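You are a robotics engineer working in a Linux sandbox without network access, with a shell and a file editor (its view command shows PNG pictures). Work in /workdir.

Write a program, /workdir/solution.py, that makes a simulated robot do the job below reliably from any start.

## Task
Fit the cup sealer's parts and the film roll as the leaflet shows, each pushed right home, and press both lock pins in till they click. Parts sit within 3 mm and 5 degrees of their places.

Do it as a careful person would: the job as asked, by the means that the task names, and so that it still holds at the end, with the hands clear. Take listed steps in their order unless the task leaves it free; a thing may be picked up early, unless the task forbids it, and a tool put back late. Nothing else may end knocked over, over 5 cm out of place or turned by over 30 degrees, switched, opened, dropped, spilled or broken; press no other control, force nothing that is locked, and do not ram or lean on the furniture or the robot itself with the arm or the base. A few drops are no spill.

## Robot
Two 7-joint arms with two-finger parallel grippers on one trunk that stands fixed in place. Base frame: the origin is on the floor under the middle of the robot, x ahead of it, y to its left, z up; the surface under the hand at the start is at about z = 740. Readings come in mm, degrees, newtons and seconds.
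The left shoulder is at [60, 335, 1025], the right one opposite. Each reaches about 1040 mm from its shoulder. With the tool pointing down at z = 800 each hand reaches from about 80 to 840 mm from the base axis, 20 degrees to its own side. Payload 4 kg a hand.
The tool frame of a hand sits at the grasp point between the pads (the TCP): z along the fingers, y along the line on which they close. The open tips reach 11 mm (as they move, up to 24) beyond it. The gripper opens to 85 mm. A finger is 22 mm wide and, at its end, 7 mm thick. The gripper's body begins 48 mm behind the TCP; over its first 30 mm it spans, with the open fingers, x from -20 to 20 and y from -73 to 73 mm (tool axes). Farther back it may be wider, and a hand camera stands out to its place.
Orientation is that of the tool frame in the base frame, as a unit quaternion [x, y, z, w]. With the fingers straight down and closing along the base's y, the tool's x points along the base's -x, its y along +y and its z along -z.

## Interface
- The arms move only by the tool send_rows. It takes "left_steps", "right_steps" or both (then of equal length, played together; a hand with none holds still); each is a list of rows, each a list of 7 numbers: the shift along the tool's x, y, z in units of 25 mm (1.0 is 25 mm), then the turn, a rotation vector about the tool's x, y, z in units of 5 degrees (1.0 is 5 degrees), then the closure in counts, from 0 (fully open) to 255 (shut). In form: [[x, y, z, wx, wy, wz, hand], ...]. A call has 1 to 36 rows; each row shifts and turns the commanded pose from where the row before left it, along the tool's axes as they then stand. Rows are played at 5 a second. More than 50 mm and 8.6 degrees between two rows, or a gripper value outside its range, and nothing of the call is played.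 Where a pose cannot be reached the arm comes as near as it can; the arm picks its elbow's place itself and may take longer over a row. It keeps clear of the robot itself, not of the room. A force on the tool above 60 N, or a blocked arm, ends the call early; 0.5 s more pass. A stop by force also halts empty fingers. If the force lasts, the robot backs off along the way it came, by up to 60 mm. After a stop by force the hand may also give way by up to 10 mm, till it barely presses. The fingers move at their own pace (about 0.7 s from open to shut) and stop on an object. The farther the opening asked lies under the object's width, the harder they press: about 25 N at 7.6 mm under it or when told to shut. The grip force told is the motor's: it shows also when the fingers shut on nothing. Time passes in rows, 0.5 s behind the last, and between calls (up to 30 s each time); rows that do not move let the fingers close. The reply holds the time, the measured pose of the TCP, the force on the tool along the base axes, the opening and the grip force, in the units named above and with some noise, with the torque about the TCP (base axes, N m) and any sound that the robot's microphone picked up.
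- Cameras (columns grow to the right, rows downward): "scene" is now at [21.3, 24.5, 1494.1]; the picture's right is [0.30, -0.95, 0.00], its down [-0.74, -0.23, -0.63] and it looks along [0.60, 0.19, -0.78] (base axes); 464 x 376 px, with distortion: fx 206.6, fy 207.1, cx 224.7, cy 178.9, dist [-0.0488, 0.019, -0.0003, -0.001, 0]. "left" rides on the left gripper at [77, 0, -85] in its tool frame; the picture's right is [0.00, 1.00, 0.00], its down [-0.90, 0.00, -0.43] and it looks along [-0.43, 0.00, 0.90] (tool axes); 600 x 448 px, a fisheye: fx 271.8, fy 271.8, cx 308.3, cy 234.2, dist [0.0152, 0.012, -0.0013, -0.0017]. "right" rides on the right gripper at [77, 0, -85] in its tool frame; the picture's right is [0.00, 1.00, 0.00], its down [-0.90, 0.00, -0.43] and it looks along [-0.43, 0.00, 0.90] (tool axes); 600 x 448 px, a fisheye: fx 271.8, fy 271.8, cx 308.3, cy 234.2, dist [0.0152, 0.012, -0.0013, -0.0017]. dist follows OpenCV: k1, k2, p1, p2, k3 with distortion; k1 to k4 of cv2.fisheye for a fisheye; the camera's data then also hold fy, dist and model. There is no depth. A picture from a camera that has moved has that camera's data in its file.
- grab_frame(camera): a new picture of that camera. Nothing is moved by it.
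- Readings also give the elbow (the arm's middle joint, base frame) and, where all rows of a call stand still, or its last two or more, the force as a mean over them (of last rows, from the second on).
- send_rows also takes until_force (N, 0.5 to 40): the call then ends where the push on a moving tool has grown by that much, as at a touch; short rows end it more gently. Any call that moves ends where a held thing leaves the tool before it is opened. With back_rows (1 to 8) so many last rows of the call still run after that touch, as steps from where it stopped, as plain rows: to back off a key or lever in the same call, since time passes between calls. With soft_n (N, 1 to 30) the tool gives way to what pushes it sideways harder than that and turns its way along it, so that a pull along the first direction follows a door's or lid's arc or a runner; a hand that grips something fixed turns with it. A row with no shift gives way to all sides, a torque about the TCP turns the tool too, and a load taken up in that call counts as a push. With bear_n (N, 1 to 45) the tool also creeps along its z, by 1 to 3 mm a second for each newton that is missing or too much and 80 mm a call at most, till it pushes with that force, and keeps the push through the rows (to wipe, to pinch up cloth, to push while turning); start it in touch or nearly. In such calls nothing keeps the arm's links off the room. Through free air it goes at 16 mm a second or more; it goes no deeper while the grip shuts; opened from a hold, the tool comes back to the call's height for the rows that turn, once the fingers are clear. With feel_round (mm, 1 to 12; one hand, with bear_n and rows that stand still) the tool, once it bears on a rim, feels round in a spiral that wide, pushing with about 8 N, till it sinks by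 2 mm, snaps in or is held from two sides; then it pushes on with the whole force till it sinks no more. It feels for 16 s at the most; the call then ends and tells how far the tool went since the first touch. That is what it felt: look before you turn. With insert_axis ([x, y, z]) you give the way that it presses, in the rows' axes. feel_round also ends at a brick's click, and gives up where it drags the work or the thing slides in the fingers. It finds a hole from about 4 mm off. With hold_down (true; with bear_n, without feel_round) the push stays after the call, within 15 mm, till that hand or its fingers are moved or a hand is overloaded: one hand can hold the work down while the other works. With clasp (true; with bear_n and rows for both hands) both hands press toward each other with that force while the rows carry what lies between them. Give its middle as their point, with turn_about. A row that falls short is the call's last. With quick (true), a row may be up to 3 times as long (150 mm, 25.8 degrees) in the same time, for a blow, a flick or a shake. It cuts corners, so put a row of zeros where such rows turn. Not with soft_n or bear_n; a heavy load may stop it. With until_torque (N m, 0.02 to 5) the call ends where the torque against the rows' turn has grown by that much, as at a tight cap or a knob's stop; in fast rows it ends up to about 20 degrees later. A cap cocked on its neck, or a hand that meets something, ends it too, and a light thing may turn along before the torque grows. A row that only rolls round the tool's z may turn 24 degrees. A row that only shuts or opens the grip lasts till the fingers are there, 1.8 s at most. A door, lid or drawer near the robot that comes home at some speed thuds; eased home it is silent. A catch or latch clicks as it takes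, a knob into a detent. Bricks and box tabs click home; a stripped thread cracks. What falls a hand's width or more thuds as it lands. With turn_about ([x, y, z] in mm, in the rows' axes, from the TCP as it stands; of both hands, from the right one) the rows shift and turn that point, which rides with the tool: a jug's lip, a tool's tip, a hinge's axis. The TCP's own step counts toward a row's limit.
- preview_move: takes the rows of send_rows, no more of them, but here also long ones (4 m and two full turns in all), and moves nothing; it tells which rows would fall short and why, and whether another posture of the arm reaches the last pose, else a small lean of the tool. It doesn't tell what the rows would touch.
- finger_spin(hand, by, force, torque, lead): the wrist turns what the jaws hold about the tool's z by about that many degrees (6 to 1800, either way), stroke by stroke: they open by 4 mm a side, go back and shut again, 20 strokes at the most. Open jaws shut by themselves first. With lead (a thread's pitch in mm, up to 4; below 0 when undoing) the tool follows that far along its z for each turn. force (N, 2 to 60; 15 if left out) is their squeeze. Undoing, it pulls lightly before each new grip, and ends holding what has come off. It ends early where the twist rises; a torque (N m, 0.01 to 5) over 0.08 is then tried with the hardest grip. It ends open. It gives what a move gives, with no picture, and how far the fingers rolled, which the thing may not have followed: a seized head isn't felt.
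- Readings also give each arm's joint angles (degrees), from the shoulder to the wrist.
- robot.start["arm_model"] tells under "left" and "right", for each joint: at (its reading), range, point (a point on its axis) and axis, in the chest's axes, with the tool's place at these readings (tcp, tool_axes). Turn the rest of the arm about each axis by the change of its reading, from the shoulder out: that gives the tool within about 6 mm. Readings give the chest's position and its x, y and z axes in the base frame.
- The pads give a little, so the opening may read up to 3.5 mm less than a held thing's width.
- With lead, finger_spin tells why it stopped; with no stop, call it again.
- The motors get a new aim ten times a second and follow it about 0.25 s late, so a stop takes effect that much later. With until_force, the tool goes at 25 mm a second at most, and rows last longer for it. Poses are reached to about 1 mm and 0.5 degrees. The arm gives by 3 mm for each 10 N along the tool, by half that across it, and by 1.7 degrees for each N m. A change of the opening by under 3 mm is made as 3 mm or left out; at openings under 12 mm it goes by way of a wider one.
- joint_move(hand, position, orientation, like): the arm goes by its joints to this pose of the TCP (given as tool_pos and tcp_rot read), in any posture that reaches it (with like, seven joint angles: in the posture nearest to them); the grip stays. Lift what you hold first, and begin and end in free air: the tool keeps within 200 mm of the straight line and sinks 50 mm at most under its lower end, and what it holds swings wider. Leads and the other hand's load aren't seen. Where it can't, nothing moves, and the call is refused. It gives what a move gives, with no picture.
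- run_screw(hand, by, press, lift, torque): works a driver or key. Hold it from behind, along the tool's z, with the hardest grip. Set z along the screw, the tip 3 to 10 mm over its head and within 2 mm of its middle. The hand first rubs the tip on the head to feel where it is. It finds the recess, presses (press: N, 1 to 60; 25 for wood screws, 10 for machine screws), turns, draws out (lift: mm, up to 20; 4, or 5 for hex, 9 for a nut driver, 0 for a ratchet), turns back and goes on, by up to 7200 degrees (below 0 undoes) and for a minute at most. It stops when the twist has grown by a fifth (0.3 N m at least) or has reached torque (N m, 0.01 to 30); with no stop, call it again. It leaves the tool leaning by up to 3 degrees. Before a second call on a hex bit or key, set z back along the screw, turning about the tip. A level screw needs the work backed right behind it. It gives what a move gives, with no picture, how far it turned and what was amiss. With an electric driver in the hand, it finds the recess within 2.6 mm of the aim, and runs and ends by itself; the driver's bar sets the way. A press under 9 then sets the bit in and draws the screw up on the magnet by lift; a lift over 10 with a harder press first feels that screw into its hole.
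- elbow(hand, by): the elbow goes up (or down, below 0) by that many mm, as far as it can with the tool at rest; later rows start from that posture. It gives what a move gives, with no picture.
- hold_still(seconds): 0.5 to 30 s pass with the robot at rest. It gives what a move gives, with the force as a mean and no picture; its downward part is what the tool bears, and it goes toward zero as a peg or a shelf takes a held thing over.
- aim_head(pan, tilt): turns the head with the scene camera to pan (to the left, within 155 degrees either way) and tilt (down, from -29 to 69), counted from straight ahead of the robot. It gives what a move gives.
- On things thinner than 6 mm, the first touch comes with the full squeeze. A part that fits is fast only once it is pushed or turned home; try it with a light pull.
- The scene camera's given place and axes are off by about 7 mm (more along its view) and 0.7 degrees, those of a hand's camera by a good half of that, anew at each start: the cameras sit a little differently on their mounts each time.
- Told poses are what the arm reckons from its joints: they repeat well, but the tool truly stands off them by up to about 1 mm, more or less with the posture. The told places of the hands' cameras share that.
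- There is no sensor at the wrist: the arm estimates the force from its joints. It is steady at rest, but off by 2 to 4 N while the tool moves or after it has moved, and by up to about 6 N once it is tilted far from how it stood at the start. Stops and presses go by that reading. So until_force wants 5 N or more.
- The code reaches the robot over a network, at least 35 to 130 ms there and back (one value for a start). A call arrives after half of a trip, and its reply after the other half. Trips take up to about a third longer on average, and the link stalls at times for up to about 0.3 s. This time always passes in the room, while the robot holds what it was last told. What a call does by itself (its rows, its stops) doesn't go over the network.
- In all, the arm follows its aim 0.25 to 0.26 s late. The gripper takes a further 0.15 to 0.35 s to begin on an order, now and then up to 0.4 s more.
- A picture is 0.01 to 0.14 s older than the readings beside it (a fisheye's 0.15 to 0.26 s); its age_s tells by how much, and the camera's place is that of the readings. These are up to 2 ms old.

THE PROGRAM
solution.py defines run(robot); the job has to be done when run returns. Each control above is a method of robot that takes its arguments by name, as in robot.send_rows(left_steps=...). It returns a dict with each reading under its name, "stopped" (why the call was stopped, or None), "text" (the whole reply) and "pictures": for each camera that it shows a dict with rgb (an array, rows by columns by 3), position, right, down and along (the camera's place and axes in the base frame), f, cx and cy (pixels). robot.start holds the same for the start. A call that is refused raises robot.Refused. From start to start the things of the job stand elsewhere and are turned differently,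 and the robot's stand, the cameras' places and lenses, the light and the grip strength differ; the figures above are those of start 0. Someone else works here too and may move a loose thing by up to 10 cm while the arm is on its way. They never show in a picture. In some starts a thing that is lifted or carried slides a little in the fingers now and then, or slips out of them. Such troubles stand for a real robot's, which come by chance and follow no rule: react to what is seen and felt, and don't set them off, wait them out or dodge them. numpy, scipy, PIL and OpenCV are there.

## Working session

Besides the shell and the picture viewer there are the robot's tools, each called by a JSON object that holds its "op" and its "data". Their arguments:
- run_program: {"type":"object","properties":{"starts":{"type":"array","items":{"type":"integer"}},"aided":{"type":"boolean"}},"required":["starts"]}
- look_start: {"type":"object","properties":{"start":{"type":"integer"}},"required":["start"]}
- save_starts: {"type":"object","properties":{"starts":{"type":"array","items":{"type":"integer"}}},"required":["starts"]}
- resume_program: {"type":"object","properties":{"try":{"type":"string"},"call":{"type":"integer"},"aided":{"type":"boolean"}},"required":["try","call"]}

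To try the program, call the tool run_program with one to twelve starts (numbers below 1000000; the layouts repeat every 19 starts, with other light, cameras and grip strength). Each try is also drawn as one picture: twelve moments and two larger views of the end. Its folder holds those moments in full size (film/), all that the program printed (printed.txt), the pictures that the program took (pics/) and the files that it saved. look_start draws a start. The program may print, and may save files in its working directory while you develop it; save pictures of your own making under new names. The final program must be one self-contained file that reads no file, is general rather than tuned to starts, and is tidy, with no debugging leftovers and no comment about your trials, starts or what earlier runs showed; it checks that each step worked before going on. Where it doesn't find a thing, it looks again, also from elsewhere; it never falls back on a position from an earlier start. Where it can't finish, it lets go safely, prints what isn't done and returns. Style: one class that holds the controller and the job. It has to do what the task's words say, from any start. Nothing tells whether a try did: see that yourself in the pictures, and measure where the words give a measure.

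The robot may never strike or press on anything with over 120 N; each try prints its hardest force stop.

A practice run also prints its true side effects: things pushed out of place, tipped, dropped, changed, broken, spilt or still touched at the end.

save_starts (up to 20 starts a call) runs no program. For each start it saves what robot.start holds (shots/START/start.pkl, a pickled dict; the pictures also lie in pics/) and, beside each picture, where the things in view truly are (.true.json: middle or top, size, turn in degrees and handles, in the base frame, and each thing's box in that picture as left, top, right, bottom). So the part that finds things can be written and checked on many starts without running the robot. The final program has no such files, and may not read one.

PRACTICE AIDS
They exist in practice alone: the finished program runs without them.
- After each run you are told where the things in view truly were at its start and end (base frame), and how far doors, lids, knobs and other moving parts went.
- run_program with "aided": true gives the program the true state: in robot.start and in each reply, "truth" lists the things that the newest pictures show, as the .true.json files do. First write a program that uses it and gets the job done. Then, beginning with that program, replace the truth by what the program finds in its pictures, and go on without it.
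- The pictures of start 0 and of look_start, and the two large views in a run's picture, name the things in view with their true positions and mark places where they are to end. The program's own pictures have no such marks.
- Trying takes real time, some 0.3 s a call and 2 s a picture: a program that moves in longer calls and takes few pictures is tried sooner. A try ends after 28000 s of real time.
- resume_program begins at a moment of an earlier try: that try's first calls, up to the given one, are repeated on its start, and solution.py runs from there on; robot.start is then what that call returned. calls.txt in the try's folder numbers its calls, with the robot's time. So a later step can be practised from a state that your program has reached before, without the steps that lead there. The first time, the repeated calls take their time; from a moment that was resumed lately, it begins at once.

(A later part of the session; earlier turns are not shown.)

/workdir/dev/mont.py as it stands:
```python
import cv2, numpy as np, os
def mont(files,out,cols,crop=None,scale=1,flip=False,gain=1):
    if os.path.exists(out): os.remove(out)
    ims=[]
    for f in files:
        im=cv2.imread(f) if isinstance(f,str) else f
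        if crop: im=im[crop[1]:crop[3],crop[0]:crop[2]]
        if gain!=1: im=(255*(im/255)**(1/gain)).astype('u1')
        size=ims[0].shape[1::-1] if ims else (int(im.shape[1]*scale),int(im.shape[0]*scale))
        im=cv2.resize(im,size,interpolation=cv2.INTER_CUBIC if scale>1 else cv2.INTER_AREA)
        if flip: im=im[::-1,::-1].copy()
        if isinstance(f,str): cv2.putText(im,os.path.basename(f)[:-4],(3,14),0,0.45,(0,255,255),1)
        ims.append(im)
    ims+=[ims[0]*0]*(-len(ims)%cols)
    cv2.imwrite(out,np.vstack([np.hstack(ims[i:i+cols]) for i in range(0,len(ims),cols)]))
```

```bash
cd /workdir/dev; cat p2_vis.py
```

```text
# ---------------------------------------------------------------- cameras and outline fitting

# A picture with the camera's told pose and its lens; balls stand for the parts of the robot that may block it.
View = namedtuple("View", "camera rgb pose focal middle dist fisheye balls")


def view_of(camera, picture, balls, tcp=None):
    """A hand's camera is placed from that hand's TCP, so that both share the arm's errors."""
    axes = Rotation.from_matrix(np.column_stack([picture[k] for k in ("right", "down", "along")])).as_matrix()
    at = picture["position"] if tcp is None else tcp - axes @ inverse(CAMERA_MOUNT)[:3, 3]
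    rgb = np.asarray(picture["rgb"], np.float32)
    grey = rgb.mean(2)
    neutral = rgb[(grey > np.percentile(grey, 40)) & (np.ptp(rgb, axis=2) < 0.35 * grey + 1)]
    cast = np.median(neutral / (neutral.mean(1, keepdims=True) + 1e-3), 0) if len(neutral) > 100 else 1
    return View(camera, (rgb / cast).astype(np.float32), pose(at, axes),
                np.array([picture["f"], picture.get("fy", picture["f"])]), np.array([picture["cx"], picture["cy"]]),
                np.array(picture["dist"], float), picture["model"] == "fisheye", balls)


def bend(view, t):
    """The lens's radial stretch at an angle (fisheye) or a tangent t from its axis."""
    k = view.dist if view.fisheye else (view.dist[0], view.dist[1], view.dist[4], 0)
    t = t * t
    return 1 + t * (k[0] + t * (k[1] + t * (k[2] + t * k[3])))


def project(view, points):
    """Pixels of points in the camera's frame."""
    r = np.hypot(points[..., 0], points[..., 1]) + 1e-9
    t = np.minimum(np.arctan2(r, points[..., 2]), 1.4)
    t = t if view.fisheye else np.tan(t)
    return points[..., :2] * (t * bend(view, t) / r)[..., None] * view.focal + view.middle


def rays(view, pixels):
    """Directions of pixels in the camera's frame."""
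    flat = (np.asarray(pixels, float) - view.middle) / view.focal
    t = r = np.linalg.norm(flat, axis=-1, keepdims=True) + 1e-9
    for _ in range(8):
        t = r / bend(view, t)
    t = t if view.fisheye else np.arctan(t)
    return np.concatenate([flat / r * np.sin(t), np.cos(t)], -1)


def in_picture(view, pixels, border=4):
    size = np.array(view.rgb.shape[1::-1])
    inside = ((pixels > border) & (pixels < size - 1 - border)).all(-1)
    if view.fisheye:
        inside &= np.linalg.norm((pixels - view.middle) / view.focal, axis=-1) < 1.08 - border / view.focal[0]
    return inside


def sample(image, pixels):
    flat = np.resize(pixels.astype(np.float32), (pixels.size // 2000 + 1, 1000, 2))
    got = cv2.remap(image, flat, None, cv2.INTER_LINEAR, borderMode=cv2.BORDER_REPLICATE)
    return got.reshape((-1,) + image.shape[2:])[:pixels.size // 2].reshape(pixels.shape[:-1] + image.shape[2:])


def blocked(solids, eye, points):
    """Which points the solids hide from the eye."""
    way = points - eye
    way = np.where(np.abs(way) < 1e-9, 1e-9, way)
    hit = np.zeros(len(points), bool)
    for s in solids:
        start, half = eye - s.middle, s.half - 0.3 * s.blunt
        t0, t1 = (-half - start) / way, (half - start) / way
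        enter, leave = np.maximum(np.minimum(t0, t1).max(1), 0), np.minimum(np.maximum(t0, t1).min(1), 1)
        i = np.flatnonzero(enter < leave)
        if s.axis is None or not len(i):
            hit[i] = True
            continue
        flat = [(s.axis + 1) % 3, (s.axis + 2) % 3]
        o, d = start[flat], way[i][:, flat]
        dd = (d * d).sum(1)
        nearest = -(d @ o) / dd
        off = o @ o - nearest ** 2 * dd
        outer, inner = (np.sqrt(np.maximum(r * r - off, 0) / dd) for r in (s.half[flat[0]], s.bore))
        enter, leave = np.maximum(enter[i], nearest - outer), np.minimum(leave[i], nearest + outer)
        hit[i] |= (enter < leave) & ((enter < nearest - inner) | (leave > nearest + inner))
    return hit


def behind_balls(balls, eye, points):
    way = points - eye
    length = np.linalg.norm(way, axis=1, keepdims=True)
    to = balls[:, :3] - eye
    along = np.clip(way / length @ to.T, 0, length)
    return ((to * to).sum(1) - 2 * along * (way / length @ to.T) + along ** 2 < balls[:, 3] ** 2).any(1)


def solid_outline(s, eye, spacing):
    """Stretches of a solid's outline as the eye sees it: points, tangents, outward ways, and if it is a crease."""
    def spread(half):
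        n = int(2 * half / spacing)
        return ((np.arange(n) + 0.5) / max(n, 1) * 2 - 1)[:, None] * half

    axes, to_eye = np.eye(3), eye - s.middle
    if s.axis is None:
        facing = np.sign(to_eye) * (np.abs(to_eye) > s.half - s.blunt)
        for a, i, j in ((a, i, j) for a in range(3) for i in (-1, 1) for j in (-1, 1)):
            b, c = (a + 1) % 3, (a + 2) % 3
            if (facing[b] == i) != (facing[c] == j):
                corner = (axes[b] * i + axes[c] * j) * (s.half - s.blunt)
                out = unit(cross(axes[a], to_eye - corner))
                out = out * np.sign(out @ (axes[b] * i + axes[c] * j))
                yield corner + out * s.blunt + spread(s.half[a] - s.blunt - 1) * axes[a], axes[a], out, False
        return
    axis, radius = axes[s.axis], s.half[(s.axis + 1) % 3]
    across = to_eye - axis * to_eye[s.axis] + 1e-6 * axes[(s.axis + 1) % 3]
    u, v = unit(across), cross(axis, unit(across))
    for r, side in ((radius, 1), (s.bore, -1))[:1 + (s.bore > 0)]:
        around = spread(np.pi * r) / r
        spoke = np.cos(around) * u + np.sin(around) * v
        for end in (-1, 1):
            at = spoke * r + axis * end * s.half[s.axis]
            wall, cap = side * ((to_eye - at) * spoke).sum(1) > 0, end * to_eye[s.axis] > s.half[s.axis]
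            out = unit(cross(cross(axis, spoke), to_eye - at))
            out = out * np.sign((out * (side * spoke + end * axis)).sum(1, keepdims=True))
            for keep, crease in ((wall != cap, side < 0), (wall & cap & s.creases, True)):
                if s.creases or not crease or s.tint == PALE:
                    yield at[keep], cross(axis, spoke[keep]), out[keep], crease and s.tint != PALE
    share = radius / np.linalg.norm(across)
    for side in (-1, 1) if share < 1 else ():
        out = share * u + side * np.sqrt(1 - share ** 2) * v
        yield out * radius + spread(s.half[s.axis]) * axis, axis, out, False


def outline(view, eye_pose, solids, T, others=(), spacing=5.0):
    """The visible outline of a body at the pose T, about every so many pixels.

    Gives the points in the body's frame, their pixels, their outward ways in the picture, tints and solids."""
    into_eye = inverse(eye_pose) @ T
    eye = inverse(into_eye)[:3, 3]
    parts = []
    for i, s in enumerate(solids):
        step = max(spacing * np.linalg.norm(eye - s.middle) / view.focal[0], 1.0)
        for at, tangent, out, crease in solid_outline(s, eye, step) if s.tint else ():
            parts.append(np.hstack([np.broadcast_to(c, (len(at), np.shape(c)[-1]))
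                                    for c in (at + s.middle, tangent, out, ANY if crease else s.tint, [i])]))
    rows = np.vstack(parts + [np.zeros((0, 13))])
    rows = rows[in_picture(view, project(view, carry(into_eye, rows[:, :3])))]
    rows = rows[~blocked(solids, eye, rows[:, :3] + 0.6 * rows[:, 6:9] + 0.6 * unit(eye - rows[:, :3]))]
    for other, place in others:
        local = inverse(place) @ T
        near = rows[:, :3] + 4 * unit(eye - rows[:, :3])
        rows = rows[~blocked(other, carry(local, eye), carry(local, near))]
    rows = rows[~behind_balls(view.balls, view.pose[:3, 3], carry(view.pose @ into_eye, rows[:, :3]))]
    pixels, along, out = (project(view, carry(into_eye, rows[:, :3] + 0.2 * d)) for d in (0, rows[:, 3:6], rows[:, 6:9]))
    normal = unit((along - pixels)[:, ::-1] * (1, -1))
    normal *= np.sign((normal * (out - pixels)).sum(1, keepdims=True))
    return rows[:, :3], pixels, normal, rows[:, 9:12], rows[:, 12].astype(int)


def edge_offsets(view, pixels, normal, tint, reach):
    """How far along its normal the edge of each outline point lies in the picture, and how clear it is."""
    if not len(pixels):
        return np.zeros(0), np.zeros(0)
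    steps = np.arange(-np.ceil(reach) - 2, np.ceil(reach) + 2.1, 0.5)
    spots = pixels[:, None] + steps[:, None] * normal[:, None]
    profile = np.mean([sample(view.rgb, spots + side * normal[:, None, ::-1] * (1, -1)) for side in (-1.5, 0, 1.5)], 0)
    profile = (profile / 255) ** 1.8  # lenses blur the light itself, so edges are placed in linear light
    slope = -2 * ndimage.gaussian_filter1d(profile, 1.6, axis=1, order=1, mode="nearest")
    score = np.where(tint.any(1)[:, None], (slope * tint[:, None]).sum(2), np.linalg.norm(slope, axis=2) * 0.6)
    light = ndimage.uniform_filter1d(profile.mean(2), 9, axis=1, mode="nearest") + 0.03
    before, at, after = score[:, :-2], score[:, 1:-1], score[:, 2:]
    clear = at / light[:, 1:-1]
    peaks = (at >= before) & (at > after) & (np.abs(steps[1:-1]) <= reach)
    worth = np.where(peaks, np.sqrt(np.maximum(clear, 0)) * np.exp(-0.7 * (steps[1:-1] / reach) ** 2), 0)
    row, best = np.arange(len(pixels)), worth.argmax(1)
    before, at, after = before[row, best], at[row, best], after[row, best]
    offset = steps[1:-1][best] + 0.25 * (before - after) / np.minimum(before - 2 * at + after, -1e-9)
    return offset, np.where(worth[row, best] > 0, np.clip((clear[row, best] - 0.022) / 0.045, 0, 1), 0)


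# One body in one picture: place(x) gives the poses of the camera and of the body for the unknowns x.
Sight = namedtuple("Sight", "view solids place others")
Fit = namedtuple("Fit", "x hits points")


def fit_outlines(sights, sigma, reaches=(10, 6, 3, 2), start=None):
    """Finds the unknowns, expected within sigma of zero, that lay the outlines on the pictures' edges.

    Also tells for each sight how many outline points then lie on edges, and how many there are."""
    sigma = np.asarray(sigma, float)
    x = np.zeros(len(sigma)) if start is None else np.array(start, float)
    for reach in reaches:
        found = []
        for s in sights:
            points, pixels, normal, tint, _ = outline(s.view, s.place(x)[0], s.solids, s.place(x)[1], s.others)
            offset, clear = edge_offsets(s.view, pixels, normal, tint, reach)
            found.append((points, pixels + offset[:, None] * normal, normal, clear))

        def misses(v):
            return np.concatenate([((project(s.view, carry(inverse(eye) @ T, points)) - goal) * normal).sum(1)
                                   for s, (points, goal, normal, _) in zip(sights, found) for eye, T in [s.place(v)]])

        miss, clear = misses(x), np.concatenate([f[3] for f in found])
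        J = np.column_stack([(misses(x + d) - miss) / 0.01 for d in 0.01 * np.eye(len(x))])
        step = np.zeros(len(x))
        for scale in np.geomspace(reach / 2, max(reach / 8, 0.4), 8):
            weight = clear / (1 + ((miss + J @ step) / scale) ** 2) ** 2 / max(scale, 1.0) ** 2
            normal_matrix = J.T @ (J * weight[:, None]) + np.diag(sigma ** -2)
            step = -np.linalg.solve(normal_matrix, J.T @ (weight * miss) + x / sigma ** 2)
        x = x + step
    good = np.split((np.abs(miss + J @ step) < 1.0) & (clear > 0.3), np.cumsum([len(f[0]) for f in found])[:-1])
    return Fit(x, np.array([g.sum() for g in good]), np.array([len(g) for g in good]))


def agreement(fit, sights=slice(None)):
    """The share of the outline that lies on edges; a short outline counts for less."""
    return fit.hits[sights].sum() / (fit.points[sights].sum() + 4)


# ---------------------------------------------------------------- searching the table

HUES = {RED: (0, 14), ORANGE: (22, 12), YELLOW: (48, 13), BLUE: (225, 25)}


def colour_mask(view, tint):
    """Where the picture shows a tint, or nearly."""
    hue, saturation, value = cv2.split(cv2.cvtColor(cv2.GaussianBlur(view.rgb, (0, 0), 0.7), cv2.COLOR_RGB2HSV))
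    if tint == DARK:
        mask = value < 0.55 * np.percentile(value, 85)
    else:
        mask = (np.abs((hue - HUES[tint][0] + 180) % 360 - 180) < HUES[tint][1]) & (saturation > 0.3) & (value > 25)
    return cv2.dilate(mask.astype(np.float32), np.ones((5, 5)))


def edge_field(view, tint, blur):
    """The ways out of a tint across the picture's edges, as pairs of numbers; for ANY with their angles doubled."""
    smooth = cv2.GaussianBlur(view.rgb, (0, 0), 0.8)
    down, right = np.gradient(smooth, axis=(0, 1))
    slope = (right + 1j * down) / (cv2.blur(smooth.mean(2), (7, 7)) + 25)[..., None]
    way = -slope @ np.array(tint) if any(tint) else (slope ** 2).mean(2)
    size = np.abs(way) if any(tint) else np.sqrt(np.abs(way))
    way = way / (np.abs(way) + 1e-12) * np.clip((size - 0.008) / 0.025, 0, 1)
    return cv2.GaussianBlur(np.dstack([way.real, way.imag]).astype(np.float32), (0, 0), blur)


def along_field(field, tint, pixels, normal):
    """How well the edges at pixels (n, m, 2) agree with the outward ways (m, 2) of an outline."""
    way = (normal @ (1, 1j)) ** (1 if any(tint) else 2)
    return (sample(field, pixels) * np.column_stack([way.real, way.imag])).sum(2)


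def scan(views, eyes, solids, badge, attitudes, places, step):
    """Tries a body in each attitude at the places (n, 3), a grid of that step; gives its likely poses, best first.

    With a badge, a tint and a point of the body, only places are tried where that point shows the tint."""
    into_eyes, needed = [inverse(eye) for eye in eyes], min(2, len(views))
    if badge:
        tint, mark = badge
        attitudes = [pose(-carry(T, mark) * (1, 1, 0)) @ T for T in attitudes]
        shown = np.zeros(len(places))
        for view, into_eye in zip(views, into_eyes):
            marks = places + carry(attitudes[0], mark)
            pixels = project(view, carry(into_eye, marks))
            i = np.flatnonzero((sample(colour_mask(view, tint), pixels) > 0.5) & in_picture(view, pixels))
            shown[i] += ~behind_balls(view.balls, view.pose[:3, 3], marks[i])
        places = places[shown >= (needed if tint == DARK else 1)]
    fields = [{tint: edge_field(view, tint, max(0.5 * step * view.focal[0] / (eye[2, 3] - TABLE_Z), 0.8))
               for tint in {s.tint for s in solids if s.tint} | {ANY}} for view, eye in zip(views, eyes)]
    cells, member = np.unique(np.round(places[:, :2] / (80 if len(attitudes) == 1 else 240)), axis=0, return_inverse=True)
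    found = []
    for near, attitude in ((places[member.ravel() == i], T) for i in range(len(cells)) for T in attitudes):
        total, seen = np.zeros(len(near)), 0
        for view, eye, into_eye, field in zip(views, eyes, into_eyes, fields):
            points, _, normal, tints, _ = outline(view._replace(balls=view.balls[:0]), eye, solids,
                                                  pose(near.mean(0)) @ attitude, (), 3.0)
            if len(points) < 8:
                continue
            few, seen = np.linspace(0, len(points) - 1, min(len(points), 60)).astype(int), seen + 1
            pixels = project(view, carry(into_eye, near[:, None] + carry(attitude, points[few])))
            for tint, image in field.items():
                own = (tints[few] == tint).all(1)
                total += along_field(image, tint, pixels[:, own], normal[few][own]).sum(1) / len(few)
        found += [(total[i] / max(seen, needed), pose(near[i]) @ attitude) for i in np.argsort(-total)[:4]]
    return [T for _, T in sorted(found, key=lambda entry: -entry[0])]


def distinct(poses, count, distance, degrees):
    """The first poses that differ from those before them by a distance or a turn."""
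    kept = []
    for T in poses:
        steps = [untwist(inverse(K) @ T) for K in kept]
        if all(np.linalg.norm(v[:3]) > distance or np.linalg.norm(v[3:]) > degrees for v in steps):
            kept.append(T)
        if len(kept) == count:
            break
    return kept


def grid(x, y, z, step):
    return np.array([(a, b, z) for a in np.arange(*x, step) for b in np.arange(*y, step)])


def rib_turn(views, eyes, T):
    """By how many degrees the inner disc's ribs are turned from T; their tops are as grey as the top of its hub."""
    angles = np.arange(-30, 30)
    spots = np.array([[heading(a + rib) * r + 75 * Z for r in (11.3, 19, 22, 25, 28) for rib in range(0, 360, 60)] for a in angles])
    spots, unlike = carry(T, spots), np.zeros(len(angles))
    for view, eye in zip(views, eyes):
        pixels = project(view, carry(inverse(eye), spots))
        seen = in_picture(view, pixels) & ~behind_balls(view.balls, view.pose[:3, 3], spots.reshape(-1, 3)).reshape(60, -1)
        grey = np.log(sample(view.rgb.mean(2), pixels) + 8)
        if seen[:, :6].any() and (eye[:3, 3] - T[:3, 3]) @ T[:3, 2] > 100:
            off = np.abs(grey[:, 6:] - np.median(grey[:, :6][seen[:, :6]]))
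            unlike += np.minimum(off, 0.3)[:, seen[:, 6:].all(0)].sum(1) / np.linalg.norm(eye[:3, 3] - T[:3, 3])
    return angles[ndimage.gaussian_filter1d(unlike, 3, mode="wrap").argmin()] if unlike.any() else 0


# ---------------------------------------------------------------- a part between the fingers

# In the tool's frame: the cameras, the part's solids and pose, the hold, and the bodies that may hide the part.
# The first camera is the hand's own; a second one is the other hand's, whose place is less well known.
# The hold is a frame in the middle of the pads' touch, with its z down the part and its y from pad to pad.
Load = namedtuple("Load", "eyes solids pose hold others")


def slid(load, x):
    """The load after a slide along the hold's x and z and round its y and x; the rest of x shifts the second camera."""
    slide = shift(x[0], 0, x[1]) @ turn(Y, x[2]) @ turn(X, x[3])
    return load._replace(pose=load.hold @ slide @ inverse(load.hold) @ load.pose,
                         eyes=load.eyes[:1] + [shift(*x[4:]) @ eye for eye in load.eyes[1:]])


def fit_load(views, load, sigma, reaches):
    sights = [Sight(view, load.solids, lambda x, i=i: (slid(load, x).eyes[i], slid(load, x).pose), load.others)
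              for i, view in enumerate(views)]
    return fit_outlines(sights, (*sigma, 0.2, 0.2, 0.2), reaches).x


def telling_outline(view, eye, load):
    """A load's outline, with the weight that each point has in telling whether it has sunk or swung."""
    points, pixels, normal, tint, _ = outline(view, eye, load.solids, load.pose, load.others, 3.0)
    moved = [project(view, carry(inverse(eye) @ slid(load, x).pose, points)) - pixels for x in np.eye(4)[1:3]]
    weight = (np.array(moved) * normal).sum(2) ** 2
    return points, pixels, normal, tint, (weight / (weight.sum(1, keepdims=True) + 1)).mean(0)


def load_agreement(views, load):
    """The weighted share of a load's outline that lies on edges."""
    total = 0
    for view, eye in zip(views, load.eyes):
        _, pixels, normal, tint, weight = telling_outline(view, eye, load)
        offset, clear = edge_offsets(view, pixels, normal, tint, 2)
        total += weight @ (clear * np.exp(-(offset / 1.2) ** 4))
    return total / len(views)


def oddness(x):
    """How unlikely slides are: parts sink and swing, but hardly go sideways or up."""
    sideways, down, swing = np.abs(x[..., 0]), x[..., 1], np.abs(x[..., 2])
    return 0.04 * np.maximum(sideways - 0.25 * down, 0) + np.maximum(0.004 * down, -0.06 * down) + 0.003 * swing


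def slide_guesses(views, load):
    """The slides that best lay a load's outline on the pictures' edges."""
    fields = [{tint: edge_field(view, tint, 1.5) for tint in {s.tint for s in load.solids if s.tint} | {ANY}} for view in views]
    slides = np.array([(side, 0, down) for down in range(-2, 19) for side in range(-7, 8)], float)
    found = []
    for middle in range(-27, 28, 9):
        outlines = [telling_outline(view, eye, slid(load, (0, 0, middle, 0))) for view, eye in zip(views, load.eyes)]
        for swing in middle + np.arange(-4, 4.5, 0.75):
            x = np.column_stack([slides[:, ::2], np.full(len(slides), swing), np.zeros((len(slides), 4))])
            total = -oddness(x)
            for view, eye, field, (points, _, normal, tints, weight) in zip(views, load.eyes, fields, outlines):
                if weight.sum() > 0.5:
                    few = np.searchsorted(np.cumsum(weight) / weight.sum(), (np.arange(40) + 0.5) / 40)
                    spots = carry(slid(load, x[0] * np.eye(7)[2]).pose, points[few]) + (slides @ load.hold[:3, :3].T)[:, None]
                    pixels = project(view, carry(inverse(eye), spots))
                    for tint, image in field.items():
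                        own = (tints[few] == tint).all(1)
                        total += along_field(image, tint, pixels[:, own], normal[few][own]).sum(1) / 40
            found += [(total[i], x[i]) for i in np.argsort(-total)[:2]]
    kept = []
    for _, x in sorted(found, key=lambda entry: -entry[0]):
        if len(kept) < 4 and all(np.abs(x - other).max() > 2 for other in kept):
            kept.append(x)
    return kept


def seek_slide(views, load, least):
    """The slide that the pictures show, zeros if it moves no point by least, and how well the outline agrees with them."""
    best = np.zeros(7)
    clear = score = load_agreement(views, slid(load, fit_load(views, load, (0.15, 0.15, 0.1, 0.05), (2,))))
    for x in slide_guesses(views, load) if clear < 0.85 else ():
        x = x + fit_load(views, slid(load, x), (0.7, 1, 0.7, 0.01 + 0.03 * abs(load.pose[1, 3])), (3, 2))
        share = load_agreement(views, slid(load, x))
        if share - (0.1 + oddness(x)) / len(views) > score:
            best, clear, score = x, share, share - (0.1 + oddness(x)) / len(views)
    moved = balls_of(load.solids)[:, :3]
    moved = carry(slid(load, best).pose, moved) - carry(load.pose, moved)
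    return best * (np.linalg.norm(moved, axis=1).max() > least), clear
```

```bash
cd /workdir/dev; cat p1_geom.py; cat tr.py
```

```text
"""Assembles the cup sealer as its leaflet shows: pan, ring, rollers, reel, spool and lock pins."""
from collections import namedtuple
from types import SimpleNamespace

import cv2
import numpy as np
from scipy import ndimage
from scipy.spatial.transform import Rotation

X, Y, Z = np.eye(3)
HANDS = ("left", "right")
TABLE_Z, TRAY_FLOOR, PEG = 740.0, 6.0, 30.0  # the last two: heights of a tray's floor and of a roller's peg on it


# ---------------------------------------------------------------- poses (4 x 4, mm and degrees)

def unit(v):
    v = np.asarray(v, float)
    return v / np.maximum(np.sqrt((v * v).sum(-1, keepdims=True)), 1e-12)


def cross(a, b):
    """As numpy's, but quicker for few vectors."""
    a, b = np.asarray(a), np.asarray(b)
    return a.take((1, 2, 0), -1) * b.take((2, 0, 1), -1) - a.take((2, 0, 1), -1) * b.take((1, 2, 0), -1)


def pose(at=(0, 0, 0), axes=None):
    T = np.eye(4)
    T[:3, 3] = at
    if axes is not None:
        T[:3, :3] = axes
    return T


def shift(x=0.0, y=0.0, z=0.0):
    return pose((x, y, z))


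def turn(axis, degrees):
    return pose(axes=Rotation.from_rotvec(np.radians(degrees) * np.asarray(axis, float)).as_matrix())


def aimed(at, z, x):
    """The pose at a point with its z along z and its x as near to x as can be."""
    z = unit(z)
    x = unit(x - z * np.dot(x, z))
    return pose(at, np.column_stack([x, cross(z, x), z]))


def twist(v):
    """The pose of a shift v[:3] and a rotation vector v[3:]."""
    return pose(v[:3], Rotation.from_rotvec(v[3:6], degrees=True).as_matrix())


def untwist(T):
    return np.r_[T[:3, 3], Rotation.from_matrix(T[:3, :3]).as_rotvec(degrees=True)]


def inverse(T):
    return pose(-T[:3, 3] @ T[:3, :3], T[:3, :3].T)


def carry(T, points):
    return np.asarray(points, float) @ T[:3, :3].T + T[:3, 3]


def angle(a, b):
    return np.degrees(np.arccos(np.clip(np.dot(unit(a), unit(b)), -1, 1)))


def heading(degrees, rise=0.0):
    a, e = np.radians([degrees, rise])
    return np.array([np.cos(a) * np.cos(e), np.sin(a) * np.cos(e), np.sin(e)])


def line(A, B, step, turn_step=8.0):
    """Evenly spaced poses from A (left out) to B."""
    v = untwist(inverse(A) @ B)
    n = int(np.ceil(max(np.linalg.norm(v[:3]) / step, np.linalg.norm(v[3:]) / turn_step, 1)))
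    return [A @ twist(v * i / n) for i in range(1, n + 1)]


# ---------------------------------------------------------------- solids

# A box (axis None) or a tube along an axis. Its tint is the mix of colours by which its outline is sought,
# blunt the radius of a box's edges, and creases tells whether the rims of a tube's ends show against itself.
Solid = namedtuple("Solid", "middle half axis bore tint blunt creases")
RED, BLUE, YELLOW, ORANGE = (1, -0.5, -0.5), (-0.8, -0.2, 1), (0.5, 0.5, -1), (1, 0, -1)
DARK, PALE, ANY = (-0.33, -0.33, -0.33), (-0.6, 0.6, 0.6), (0, 0, 0)


def box(x, y, z, tint=None, blunt=0.0):
    ends = np.array([x, y, z], float)
    return Solid(ends.mean(1), np.abs(ends[:, 1] - ends[:, 0]) / 2, None, 0.0, tint, blunt, False)


def tube(radius, span, bore=0.0, tint=None, axis=2, at=(0, 0, 0), creases=False):
    middle, half = np.array(at, float), np.full(3, float(radius))
    middle[axis], half[axis] = np.mean(span), abs(span[1] - span[0]) / 2
    return Solid(middle, half, axis, bore, tint, 0.0, creases)


def depth_outside(solid, points):
    """Signed distance of points from a solid."""
    d = np.abs(points - solid.middle)
    if solid.axis is None:
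        d = d - solid.half
    else:
        a, b, c = solid.axis, (solid.axis + 1) % 3, (solid.axis + 2) % 3
        r = np.hypot(d[:, b], d[:, c])
        across = np.maximum(r - solid.half[b], solid.bore - r) if solid.bore else r - solid.half[b]
        d = np.column_stack([across, d[:, a] - solid.half[a]])
    return np.linalg.norm(np.maximum(d, 0), axis=1) + np.minimum(d.max(1), 0)


def clearance(balls, bodies, cap=40.0):
    """For sets of balls (n, m, 4), each set's least distance from the bodies [(solids, pose)], up to cap."""
    flat = balls.reshape(-1, 4)
    gap = np.full(len(flat), cap)
    reach = flat[:, 3:] + cap
    for solids, T in bodies:
        local = (flat[:, :3] - T[:3, 3]) @ T[:3, :3]
        low = np.min([s.middle - s.half for s in solids], 0)
        high = np.max([s.middle + s.half for s in solids], 0)
        near = np.flatnonzero((np.abs(local - (low + high) / 2) < (high - low) / 2 + reach).all(1))
        local, radius, least = local[near], flat[near, 3], gap[near]
        for solid in solids if len(near) else ():
            least = np.minimum(least, depth_outside(solid, local) - radius)
        gap[near] = least
    return gap.reshape(balls.shape[:2]).min(1)


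def chain(a, b, radius, spacing=None):
    """A row of balls from a to b."""
    a, b = np.asarray(a, float), np.asarray(b, float)
    n = int(np.ceil(np.linalg.norm(b - a) / (spacing or 1.2 * radius))) + 1
    return np.column_stack([np.linspace(a, b, n), np.full(n, radius)])


def balls_of(solids):
    """Balls that stand for the outlines of solids."""
    out = []
    for s in solids:
        if s.axis is None:
            for a in range(3):
                for i, j in ((1, 1), (1, -1), (-1, 1), (-1, -1)):
                    corner = np.roll([1, i, j], a) * s.half
                    out.append(chain(s.middle + corner, s.middle + corner * np.roll([-1, 1, 1], a), 0.5, 20))
        elif s.half[:2].min() < 25 and s.half[2] > s.half[0]:
            end = Z * (s.half[2] - s.half[0] * 0.7)
            out.append(chain(s.middle - end, s.middle + end, s.half[0]))
        else:
            around = np.linspace(0, 360, int(s.half[0] / 3) + 6, endpoint=False)
            for spoke in (heading(a) * s.half[0] for a in around):
                out.append(chain(s.middle + spoke - Z * s.half[2], s.middle + spoke + Z * s.half[2], 0.5, 25))
    return np.vstack(out)


def carry_balls(T, balls):
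    """Balls (m, 4) at each of the poses T (n, 4, 4)."""
    at = balls[:, :3] @ T[:, :3, :3].transpose(0, 2, 1) + T[:, None, :3, 3]
    return np.concatenate([at, np.broadcast_to(balls[:, 3:], at.shape[:2] + (1,))], 2)


# ---------------------------------------------------------------- the hand

CAMERA_MOUNT = aimed((77, 0, -85), (-0.4305, 0, 0.9026), Y)


def finger_tip(opening):
    """How far the tips reach beyond the TCP."""
    return np.sqrt(57.5 ** 2 - (opening / 2 - 5.7) ** 2) - 33.0


def finger_balls(opening):
    """Both fingers with their links, in the tool frame."""
    w, tip = opening / 2, finger_tip(opening)
    swing = 0.8 * (1 - opening / 85.4)
    knuckle = (30.6 + 32.1 * np.cos(swing - 0.19), -83.5 + 32.1 * np.sin(swing - 0.19))
    half = [chain((x, w + 3.3, tip - 3.3), (x, w + 3.3, tip - 36), 3.4, 7) for x in (-7.8, 0, 7.8)]
    for side in (-1, 1):
        half += [chain((side * 4, w + 9, tip - 12), (side * 4, w + 9, tip - 38), 4.6, 9),
                 chain((side * 7, w + 9, tip - 44), (side * 7, w + 17, tip - 47), 6.5, 9),
                 chain((side * 12.5, w + 4, tip - 47), (side * 12.5, 13.2, -77.5), 7, 12),
                 chain((side * 10, w + 25.5, tip - 52), (side * 10, *knuckle), 7.5, 12)]
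    half = np.vstack(half + [chain((0, *knuckle), (0, 36, -85), 10, 14)])
    return np.vstack([half, half * (1, -1, 1, 1)])


PALM_BALLS = np.vstack([chain((0, -12, -66), (0, 12, -66), 17, 12), chain((0, -20, -85), (0, 20, -85), 22, 20)])
WRIST_BALLS = np.vstack([chain((0, 0, -122), (0, 0, -160), 41, 20), chain((45, 0, -118), (82, 0, -99), 19),
                         chain((58, -32, -156), (58, 32, -156), 20)]
                        + [chain((-41, y, -93), (-41, y, -110), 14) for y in (-10, 10)])
BODY_BALLS = np.vstack([PALM_BALLS, WRIST_BALLS])


def hand_balls(opening):
    return np.vstack([finger_balls(opening), BODY_BALLS])


# ---------------------------------------------------------------- the arms

Arm = namedtuple("Arm", "points axes tool limits")  # joints' points and axes and the tool, all at zero readings


def joint_frames(arm, q):
    """For postures q (n, 7): the joints' points and axes (n, 7, 3) and the tool's poses."""
    q = np.radians(np.atleast_2d(q))
    R, t = np.broadcast_to(np.eye(3), (len(q), 3, 3)), np.zeros((len(q), 3))
    points, axes = [], []
    for i, (point, axis) in enumerate(zip(arm.points, arm.axes)):
        points.append(R @ point + t)
        axes.append(R @ axis)
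        K = cross(np.eye(3), axis)
        R = R @ (np.eye(3) + np.sin(q[:, i, None, None]) * K + (1 - np.cos(q[:, i, None, None])) * (K @ K))
        t = points[-1] - R @ point
    T = np.zeros((len(q), 4, 4))
    T[:, :3, :3], T[:, :3, 3], T[:, 3, 3] = R, t, 1
    return np.stack(points, 1), np.stack(axes, 1), T @ arm.tool


def arm_from(model, chest):
    read = Arm(carry(chest, model["point"]), unit(model["axis"]) @ chest[:3, :3].T,
               chest @ pose(model["tcp"], Rotation.from_matrix(np.transpose(model["tool_axes"])).as_matrix()),
               np.array(model["range"], float))
    points, axes, tool = joint_frames(read, -np.array(model["at"]))
    return Arm(points[0], axes[0], tool[0], read.limits)


def follow(arm, q, goals, rounds=2):
    """Brings postures to poses by the least joint motion, as the robot does; also gives what is left over."""
    for i in range(rounds + 1):
        points, axes, T = joint_frames(arm, q)
        swing = cross(T[:, :3, :3].swapaxes(-1, -2), goals[..., :3, :3].swapaxes(-1, -2)).sum(-2) / 2
        miss = np.concatenate([goals[..., :3, 3] - T[:, :3, 3], 300 * swing], 1)
        if i == rounds:
            return q, np.linalg.norm(miss, axis=1)
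        J = np.concatenate([cross(axes, T[:, None, :3, 3] - points), 300 * axes], 2)
        step = J @ np.linalg.solve(J.transpose(0, 2, 1) @ J + 40 * np.eye(6), miss[..., None])
        q = q + np.degrees(step[..., 0])


def postures(arm, goals, swivels=np.arange(-100, 101, 20)):
    """Many postures for each of the poses: the index of each one's pose, and its joint angles."""
    def about(axis, t):
        return Rotation.from_rotvec(t[:, None] * axis).as_matrix()

    upper, fore = (np.linalg.norm(arm.points[i + 2] - arm.points[i]) for i in (1, 3))
    index = np.repeat(np.arange(len(goals)), len(swivels))
    G, swivel = np.asarray(goals)[index], np.radians(np.tile(swivels, len(goals)))[:, None]
    wrist = G[:, :3, 3] - G[:, :3, 2] * np.linalg.norm(arm.tool[:3, 3] - arm.points[5]) - arm.points[1]
    span = np.clip(np.linalg.norm(wrist, axis=1, keepdims=True), upper - fore + 1, upper + fore - 1)
    n = unit(wrist)
    up = unit(Z - n * n[:, 2:])
    along = (span ** 2 + upper ** 2 - fore ** 2) / (2 * span)
    elbow = n * along + np.sqrt(upper ** 2 - along ** 2) * (np.cos(swivel) * up + np.sin(swivel) * cross(n, up))
    t = [np.arctan2(elbow[:, 1], elbow[:, 0]), np.arccos(elbow[:, 2] / upper)]
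    R = about(Z, t[0]) @ about(Y, t[1])
    f = np.einsum("nij,ni->nj", R, unit(n * span - elbow))
    t += [np.arctan2(f[:, 1], f[:, 0]), np.arccos(np.clip(f[:, 2], -1, 1))]
    M = (R @ about(Z, t[2]) @ about(Y, t[3])).transpose(0, 2, 1) @ G[:, :3, :3] @ arm.tool[:3, :3].T
    t += [np.arctan2(M[:, 1, 2], M[:, 0, 2]), np.arccos(np.clip(M[:, 2, 2], -1, 1)), np.arctan2(M[:, 2, 1], -M[:, 2, 0])]
    q = np.degrees(np.column_stack(t)) * np.sign(arm.axes @ (Y + Z))
    for first in (0, 4):
        twin = q.copy()
        twin[:, first:first + 3] = q[:, first:first + 3] * (1, -1, 1) + (180, 0, 180)
        q, index = np.vstack([q, twin]), np.r_[index, index]
    q = (q + 180) % 360 - 180
    keep = (slack(arm, q) > -5) & (np.abs(q[:, 0]) < 125)
    q, left_over = follow(arm, q[keep], np.asarray(goals)[index[keep]], 4)
    good = (left_over < 1) & (slack(arm, q) > 0)
    return index[keep][good], q[good]


JOINT_RESERVE = np.array([25, 15, 25, 4, 25, 6, 25])


def slack(arm, q):
    """Degrees that postures have left before a joint comes too near its limit."""
    return (np.minimum(q - arm.limits[:, 0], arm.limits[:, 1] - q) - JOINT_RESERVE).min(-1)


def link_balls(points):
    """The upper arm, forearm and wrist of postures, from their joints' points."""
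    out = []
    for a, b, shares, radius in ((1, 3, np.linspace(0.3, 1, 8), 54), (3, 5, np.linspace(0.14, 1, 8), 49),
                                 (5, 6, np.linspace(0.25, 0.9, 4), 45)):
        at = points[:, a, None] + shares[:, None] * (points[:, b] - points[:, a])[:, None]
        out.append(np.concatenate([at, np.full(at.shape[:2] + (1,), radius)], 2))
    return np.concatenate(out, 1)
# offline loader for trace.pkl of a run
import json,pickle,sys,time,glob,os
os.chdir('/tmp')
exec(''.join(open(f'/workdir/dev/{f}.py').read() for f in ('p1_geom','p2_vis','p3_models','p4_job','p5_find','p6_fit','d_common')))
print=_print
np.set_printoptions(precision=1,suppress=True,linewidth=170)
sys.path.insert(0,'/workdir/dev')
from mont import mont
_P={}
def pics(run):
    if run not in _P:
        _P[run]=[(f[:-5]+'.png',json.load(open(f))) for f in sorted(glob.glob(f'/workdir/runs/{run}/pics/*.json')) if 'true' not in f]
    return _P[run]
def fill(run,o):
    if isinstance(o,View):
        if isinstance(o.rgb,tuple):
            c,p,n=o.rgb
            cand=[(abs(i-n),f,j) for i,(f,j) in enumerate(pics(run)) if f.endswith(c+'.png') and np.abs(np.array(j['position'])-p).max()<0.11]
            _,f,j=min(cand,key=lambda a:a[0]); j=dict(j,rgb=cv2.imread(f)[...,::-1],model='fisheye' if o.fisheye else 'x',dist=o.dist)
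            v=o._replace(rgb=view_of(c,j,o.balls).rgb); NAMES[id(v.rgb)]=(os.path.basename(f),v.rgb); return v
        return o
    if isinstance(o,(list,tuple)) and not hasattr(o,'_fields'): return type(o)(fill(run,a) for a in o)
    return o
NAMES={}; ALPHA=[0.0]
def rigid(v):
    if v.camera=='scene': return v
    b=v.balls[np.abs(v.balls[:,3]-19)<1e-6]; b=b[:3] if v.camera=='left' else b[-3:]
    R=v.pose[:3,:3]@CAMERA_MOUNT[:3,:3].T; at=b[:,:3].mean(0)+R@(CAMERA_MOUNT[:3,3]+(0,0,66)); assert np.linalg.norm(at-v.pose[:3,3])<4,(at,v.pose)
    return v._replace(pose=pose(at+ALPHA[0]*(v.pose[:3,3]-at),v.pose[:3,:3]))
def trace(run):
    out=[]
    with open(f'/workdir/runs/{run}/trace.pkl','rb') as f:
        while True:
            try: out.append(pickle.load(f))
            except EOFError: return out
def entry(run,e):
    name,d,args=thaw(e); j=SealerAssembly.__new__(SealerAssembly); j.unseen=[]; j.__dict__.update(d); return name,j,fill(run,args)
def truths(j):
    tr=j.now.get('truth') or []; return tr['things'] if isinstance(tr,dict) else tr
def draw(view,eye,items,scale=2,gain=1.3):
    im=(255*np.clip(view.rgb/255,0,1)**(1/gain)).astype('u1')[...,::-1]; im=cv2.resize(im,None,fx=scale,fy=scale,interpolation=cv2.INTER_CUBIC)
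    for solids,T,others,col in items:
        _,px,n,tint,_=outline(view,eye,solids,T,others)
        for p in px: cv2.circle(im,tuple(int(round(a)) for a in ((p+.5)*scale-.5)*8),8,col,-1,cv2.LINE_AA,3)
    return im
```

```bash
cd /workdir/runs; ls | tail -30 | tr '\n' ' '; echo; grep -n -A28 "enter rim" 018_start59/log.txt | grep -v "^--" | sed -n '1,400p' | cut -c1-190 | grep -B3 -A14 -m1 "left -1[0-9]"
```

```text
016_start43 016_start45 016_start46 016_start47 016_start49 016_start50 016_start53 016_start55 016_start56 017_start58 017_start59 017_start61 017_start62 017_start63 017_start66 017_start67 017_start70 017_start71 017_start72 017_start73 017_start74 018_start100 018_start102 018_start103 018_start59 018_start62 018_start67 018_start71 018_start72 018_start77 
149-[486 828s]     send l 141.4mm {'until_f': 8.0} F [-0.8  1.6 -7.9] at [-117.9  -17.4  282.7] o 4.0 STOP row 29 (left hand): the force on the tool changed  
150-[487 835s]     send l 60.5mm {'until_f': 8.0} F [-2.8 -2.5 -5.8] at [-117.7   42.8  282.5] o 4.0  
151-[488 839s]     send l 20.3mm {'until_f': 8.0} F [-7.6 -5.5 -5. ] at [-121.2   61.7  282.1] o 4.4  
152-[488 839s]   slid inner reel disc short 0 left -12.6 felt False
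153-inner reel disc: the inner disc does not go in as it should
154-[502 868s]   ACROSS dist 259 along y 0.99 20s
155-[502 868s]   held 0.93 0.94 true-est [ 1.1 -0.2  0.1] -0
156-[502 868s]   sealer [-0.2  0.3  0.2  0. ] 0.28/438
157-inner reel disc: the sealer may have been shifted
158-[538 946s]   SEALER AGAIN [576.72  88.77 -88.62] 0.61 0.60 0.19 0.13
159-   REFUSED joint_move it found no way there; nothing moved
160-[547 975s]   held 0.82 true-est [0.6 0.4 0.1] -1
161-[547 975s]   sealer [ 0.1 -0.1 -0.1  0.2] 0.78/431
162-[553 981s]   held 0.91 true-est [ 0.5 -0.1 -0.4] -1
163-[553 981s]   sealer [ 0.3 -0.1 -0.1  0.1] 0.84/850
164:[557 985s]   enter rim 178.0 left 185.3
165-[558 988s]     send l 14.3mm {'until_f': 6} F [-0.5  0.  -0.7] at [-118.4 -121.6  283.2] o 4.0  
166-[559 995s]     send l 141.2mm {'until_f': 8.0} F [-0.3  1.7 -8. ] at [-117.9    8.2  282.5] o 4.0 STOP row 35 (left hand): the force on the tool changed  
```

```bash
cd /workdir/runs; grep -h -E "until_f|slid |enter rim|PUSH|PLAN" 017_start63/log.txt | cut -c1-150 | sed -n 1,100p
```

```text
[45 113s] PLAN drip pan right cost 78 tilt 25 w 40 cam up n=10 0.6s
[87 197s]   enter rim 8.0 left 15.5
[88 199s]     send r 14.5mm {'until_f': 6} F [-0.  -0.2  1.4] at [  -0.  -176.9   44.2] o 40.0  
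[89 201s]     send r 4.5mm {'until_f': 5} F [ 1.4 -0.6  2.9] at [  -0.5 -176.6   43. ] o 40.0 STOP row 5 (right hand): the force on the tool changed  
[91 203s]     send r 19.1mm {'until_f': 8.0} F [ 1.8 -0.6  0.9] at [  -0.3 -157.9   43.4] o 40.0  
[92 206s]     send r 20.1mm {'until_f': 8.0} F [ 2.1 -2.   0.9] at [  -1.1 -152.9   43.7] o 40.0 STOP row 9 (right hand): the force on the tool change
[92 206s]   slid drip pan short 0 left 1.2 felt True
[95 212s] PLAN cup ring right cost 55 tilt 0 w 6.4 cam dn n=10 2.5s
[149 272s]   enter rim 10 left 17.8
[150 274s]     send r 14.8mm {'until_f': 6} F [1.  0.8 1.4] at [ 41.3 -95.1 171.1] o 5.1  
[151 276s]     send r 16.1mm {'until_f': 8.0} F [1.7 0.3 2.1] at [ 41.3 -95.  167.6] o 5.1 STOP row 9 (right hand): the force on the tool changed  
[151 276s]   slid cup ring short 0 left -1.4 felt True
[154 281s] PLAN left guide roller right cost 50 tilt 30 w 17.7 cam dn n=10 2.2s
[198 333s]   enter rim 146.0 left 153.8
[199 335s]     send r 14.8mm {'until_f': 6} F [ 3.  -1.2  0.8] at [ -86.8 -152.4  161.3] o 17.6  
[200 343s]     send r 133.0mm {'until_f': 8.0} F [-1.1 -1.5  2.2] at [-86.3 -19.7 160.1] o 17.6  
[201 346s]     send r 20.3mm {'until_f': 8.0} F [-1.5  0.2  2.4] at [-86.3 -14.  160.4] o 17.6 STOP row 10 (right hand): the force on the tool changed
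[201 346s]   slid left guide roller short 0 left 0.6 felt True
[202 348s]     send r 10.0mm {'until_f': 7} F [0.  0.1 2.1] at [-86.  -13.9 159.6] o 17.3 STOP row 9 (right hand): the force on the tool changed  
[206 355s]   PUSH left guide roller
[216 367s]     send r 23.5mm {'until_f': 8.0} F [ 3.2 -1.8  0.3] at [-78.3 -41.  154.5] o 12.8  
[217 369s]     send r 19.5mm {'until_f': 8.0} F [ 2.7 -1.8 -1. ] at [-79.2 -35.1 153.9] o 12.8 STOP row 11 (right hand): the force on the tool changed
[217 369s]   slid left guide roller short 0 left -0.4 felt True
[218 371s] PLAN right guide roller right cost 65 tilt 20 w 17.7 cam dn n=9 1.1s
[262 428s]   enter rim 146.0 left 153.0
[263 430s]     send r 14.0mm {'until_f': 6} F [ 3.3 -1.9 -0.1] at [  85.6 -152.8  158.7] o 17.6  
[264 438s]     send r 133.1mm {'until_f': 8.0} F [ 4.9 -4.5  4.6] at [ 84.5 -19.5 158.1] o 17.6  
[265 440s]     send r 19.9mm {'until_f': 8.0} F [ 3.4 -3.3  4.3] at [ 84.3 -14.5 158.1] o 17.6 STOP row 8 (right hand): the force on the tool changed 
[265 440s]   slid right guide roller short 0 left 0.9 felt True
[266 442s]     send r 10.0mm {'until_f': 7} F [ 4.1 -3.   2.7] at [ 84.1 -14.4 158. ] o 17.6 STOP row 7 (right hand): the force on the tool changed  
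[270 449s]   PUSH right guide roller
[279 461s]     send r 24.1mm {'until_f': 8.0} F [ 2.  -0.5 -0.4] at [ 80.1 -41.6 153.5] o 13.1  
[280 463s]     send r 20.2mm {'until_f': 8.0} F [ 1.8 -2.2  0.3] at [ 79.5 -36.1 153.3] o 13.1 STOP row 10 (right hand): the force on the tool changed
[280 463s]   slid right guide roller short 0 left 0.6 felt True
[281 464s] PLAN inner reel disc left cost 56 tilt 45 w 4 cam up n=5 1.0s
[328 535s]   enter rim 178.0 left 185.0
[329 538s]     send l 14.0mm {'until_f': 6} F [ 1.  -1.2 -1.6] at [-129.2 -122.3  279.4] o 3.8  
[330 545s]     send l 141.8mm {'until_f': 8.0} F [-0.  -1.  -0.7] at [-128.6   20.6  280. ] o 3.8  
[331 547s]     send l 23.6mm {'until_f': 8.0} F [-0.8 -1.2 -2.3] at [-128.5   44.6  280.1] o 3.8  
[332 549s]     send l 18.5mm {'until_f': 8.0} F [-0.  -1.5 -1.9] at [-128.8   47.   280. ] o 3.8 STOP row 7 (left hand): the force on the tool changed
[332 549s]   slid inner reel disc short 0 left 2.1 felt True
[335 556s]   PUSH inner reel disc
[341 568s]     send l 115.3mm {'until_f': 8.0} F [-0.6  0.3 -1.4] at [-122.3   14.4  248.1] o 20.8  
[342 570s]     send l 20.6mm {'until_f': 8.0} F [ 1.3 -1.5  0. ] at [-122.3   20.1  248.6] o 20.8 STOP row 8 (left hand): the force on the tool change
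[342 570s]   slid inner reel disc short 0 left 0.9 felt True
[343 573s] PLAN film roll left cost 108 tilt 35 w 13.2 cam up n=8 4.1s
[386 632s]   enter rim 173.0 left 179.5
[387 635s]     send l 13.5mm {'until_f': 6} F [-1.5 -1.6 -3. ] at [ -86.2 -177.3  213.7] o 13.4  
[388 643s]     send l 140.9mm {'until_f': 8.0} F [ 1.3 -2.7 -3.5] at [-86.6 -37.7 212.9] o 13.4  
[388 643s]   slid film roll short 25 left 26.4 felt False
[392 650s]   PUSH film roll
[401 663s]     send l 68.6mm {'until_f': 8.0} F [-2.2 -4.1  2.2] at [-119.2  -38.8  240.7] o 79.4  
[402 665s]     send l 20.1mm {'until_f': 8.0} F [-1.  -4.   4.6] at [-119.   -33.5  242.5] o 78.1 STOP row 9 (left hand): the force on the tool change
[402 665s]   slid film roll short 0 left 0.8 felt True
[403 668s] PLAN outer reel disc left cost 54 tilt 30 w 26 cam up n=8 3.5s
[447 729s]   enter rim 69.0 left 76.3
[448 732s]     send l 14.3mm {'until_f': 6} F [ 0.7 -1.6 -0.4] at [-111.2 -109.8  241.7] o 25.3  
[449 735s]     send l 56.5mm {'until_f': 8.0} F [-0.4 -2.2 -2.7] at [-111.7  -52.7  241.5] o 25.3  
[450 737s]     send l 19.5mm {'until_f': 8.0} F [-0.3 -2.5 -0.9] at [-111.1  -48.9  240.9] o 25.3 STOP row 7 (left hand): the force on the tool change
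[450 737s]   slid outer reel disc short 0 left 1.7 felt True
[453 742s]   PUSH outer reel disc
[462 754s]     send l 55.4mm {'until_f': 8.0} F [-0.4 -2.7  0.2] at [-116.   -50.1  241.9] o 49.6  
[463 757s]     send l 20.2mm {'until_f': 8.0} F [ 0.8 -2.4  1.2] at [-115.5  -44.1  241.3] o 49.6 STOP row 10 (left hand): the force on the tool chang
[463 757s]   slid outer reel disc short 0 left 0.3 felt True
[464 759s] PLAN take-up spool right cost 39 tilt 60 w 44 cam dn n=14 2.1s
[511 835s]   enter rim 178.0 left 184.3
[512 837s]     send r 13.3mm {'until_f': 6} F [ 1.3  0.6 -0.5] at [ 119.7 -173.   246.7] o 43.5  
[513 846s]     send r 141.3mm {'until_f': 8.0} F [ 1.  -2.1  3. ] at [120.1 -39.8 246.7] o 43.5 STOP row 36 (right hand): the force on the tool change
[514 850s]     send r 31.7mm {'until_f': 8.0} F [ 0.9 -2.3  3.3] at [120.1  -8.2 246.5] o 43.5  
[515 852s]     send r 20.1mm {'until_f': 8.0} F [ 1.  -2.3  2.8] at [120.1  -2.8 246.4] o 43.5 STOP row 8 (right hand): the force on the tool changed 
[515 852s]   slid take-up spool short 0 left 0.7 felt True
[518 860s]   PUSH take-up spool
[528 879s]     send r 55.5mm {'until_f': 8.0} F [ 3.3 -1.8 -1.9] at [117.  -49.7 235.7] o 31.4  
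[529 882s]     send r 21.1mm {'until_f': 8.0} F [ 2.3 -3.  -0.5] at [116.6 -42.7 236.6] o 31.4 STOP row 10 (right hand): the force on the tool changed
[529 882s]   slid take-up spool short 0 left 0.1 felt True
[530 885s] PLAN left lock pin left cost 63 tilt 15 w 16 cam dn n=18 2.8s
[583 969s]   enter rim 21.5 left 26.4
[584 972s]     send l 16.9mm {'until_f': 6} F [-1.1 -0.8  0.1] at [-117.6  -44.4  308. ] o 15.7 STOP row 5 (left hand): the force on the tool changed 
[585 974s]     send l 15.6mm {'until_f': 6} F [-0.5 -1.2 -0.3] at [-117.9  -44.5  308. ] o 15.7 STOP row 5 (left hand): the force on the tool changed 
[588 978s]     send l 19.2mm {'until_f': 6} F [-0.4  0.2  1.1] at [-117.4  -42.1  307.9] o 15.7 STOP row 8 (left hand): the force on the tool changed 
[591 983s]     send l 19.2mm {'until_f': 6} F [-0.  -0.8  0.6] at [-119.1  -43.5  307.8] o 15.7 STOP row 9 (left hand): the force on the tool changed 
[594 988s]     send l 18.9mm {'until_f': 6} F [-0.5  0.  -0.5] at [-118.6  -44.5  308. ] o 15.7 STOP row 9 (left hand): the force on the tool changed 
[597 993s]     send l 19.5mm {'until_f': 6} F [0.  0.2 0.5] at [-117.5  -45.7  308.2] o 15.7 STOP row 8 (left hand): the force on the tool changed b 
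[600 997s]     send l 18.9mm {'until_f': 6} F [-0.2 -0.5  0.7] at [-117.1  -45.8  308.1] o 15.7 STOP row 9 (left hand): the force on the tool changed 
[603 1002s]     send l 19.3mm {'until_f': 6} F [-1.1 -0.8  1.7] at [-116.8  -43.3  308. ] o 15.7 STOP row 8 (left hand): the force on the tool changed
[606 1006s]     send l 19.3mm {'until_f': 6} F [-0.1 -1.1  1.7] at [-117.6  -41.3  307.8] o 15.7 STOP row 8 (left hand): the force on the tool changed
[609 1011s]     send l 19.4mm {'until_f': 6} F [-0.4  0.3  0.4] at [-118.9  -42.   307.7] o 15.7 STOP row 8 (left hand): the force on the tool changed
[612 1016s]     send l 19.2mm {'until_f': 6} F [-0.5  0.8 -0.1] at [-120.1  -42.8  307.7] o 15.7 STOP row 9 (left hand): the force on the tool changed
[615 1021s]     send l 19.1mm {'until_f': 6} F [-0.8 -0.5 -0. ] at [-120.9  -43.8  307.4] o 15.7 STOP row 9 (left hand): the force on the tool changed
[618 1026s]     send l 18.8mm {'until_f': 6} F [-0.2  0.2 -0. ] at [-120.4  -45.3  307.6] o 15.7 STOP row 8 (left hand): the force on the tool changed
[621 1030s]     send l 18.0mm {'until_f': 6} F [ 1.  -0.3  0.8] at [-118.8  -46.4  307.9] o 15.7 STOP row 8 (left hand): the force on the tool changed
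[624 1036s]     send l 19.4mm {'until_f': 6} F [-0.1  0.7 -0.3] at [-118.6  -46.3  308. ] o 15.7 STOP row 9 (left hand): the force on the tool changed
[627 1040s]     send l 18.8mm {'until_f': 6} F [-1.1  0.3  0.2] at [-116.4  -46.3  307.8] o 15.7 STOP row 9 (left hand): the force on the tool changed
[630 1045s]     send l 19.2mm {'until_f': 6} F [-0.7 -0.2  0.3] at [-115.5  -46.3  307.7] o 15.7 STOP row 9 (left hand): the force on the tool changed
[633 1050s]     send l 18.2mm {'until_f': 6} F [-0.8  0.5 -0. ] at [-114.9  -44.2  307.6] o 15.7 STOP row 9 (left hand): the force on the tool changed
[636 1054s]     send l 18.7mm {'until_f': 6} F [-0.1 -0.7  0.9] at [-115.4  -42.3  307.7] o 15.7 STOP row 8 (left hand): the force on the tool changed
[639 1059s]     send l 19.1mm {'until_f': 6} F [-0.2 -0.9  0.3] at [-116.2  -41.7  307.5] o 15.7 STOP row 9 (left hand): the force on the tool changed
[662 1086s]   enter rim 21.5 left 26.5
[663 1088s]     send l 17.0mm {'until_f': 6} F [-0.4  0.8 -1. ] at [-117.6  -44.7  307.8] o 15.7 STOP row 5 (left hand): the force on the tool changed
[664 1090s]     send l 15.4mm {'until_f': 6} F [-0.5  0.8 -1. ] at [-117.4  -44.9  307.8] o 15.7 STOP row 6 (left hand): the force on the tool changed
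```

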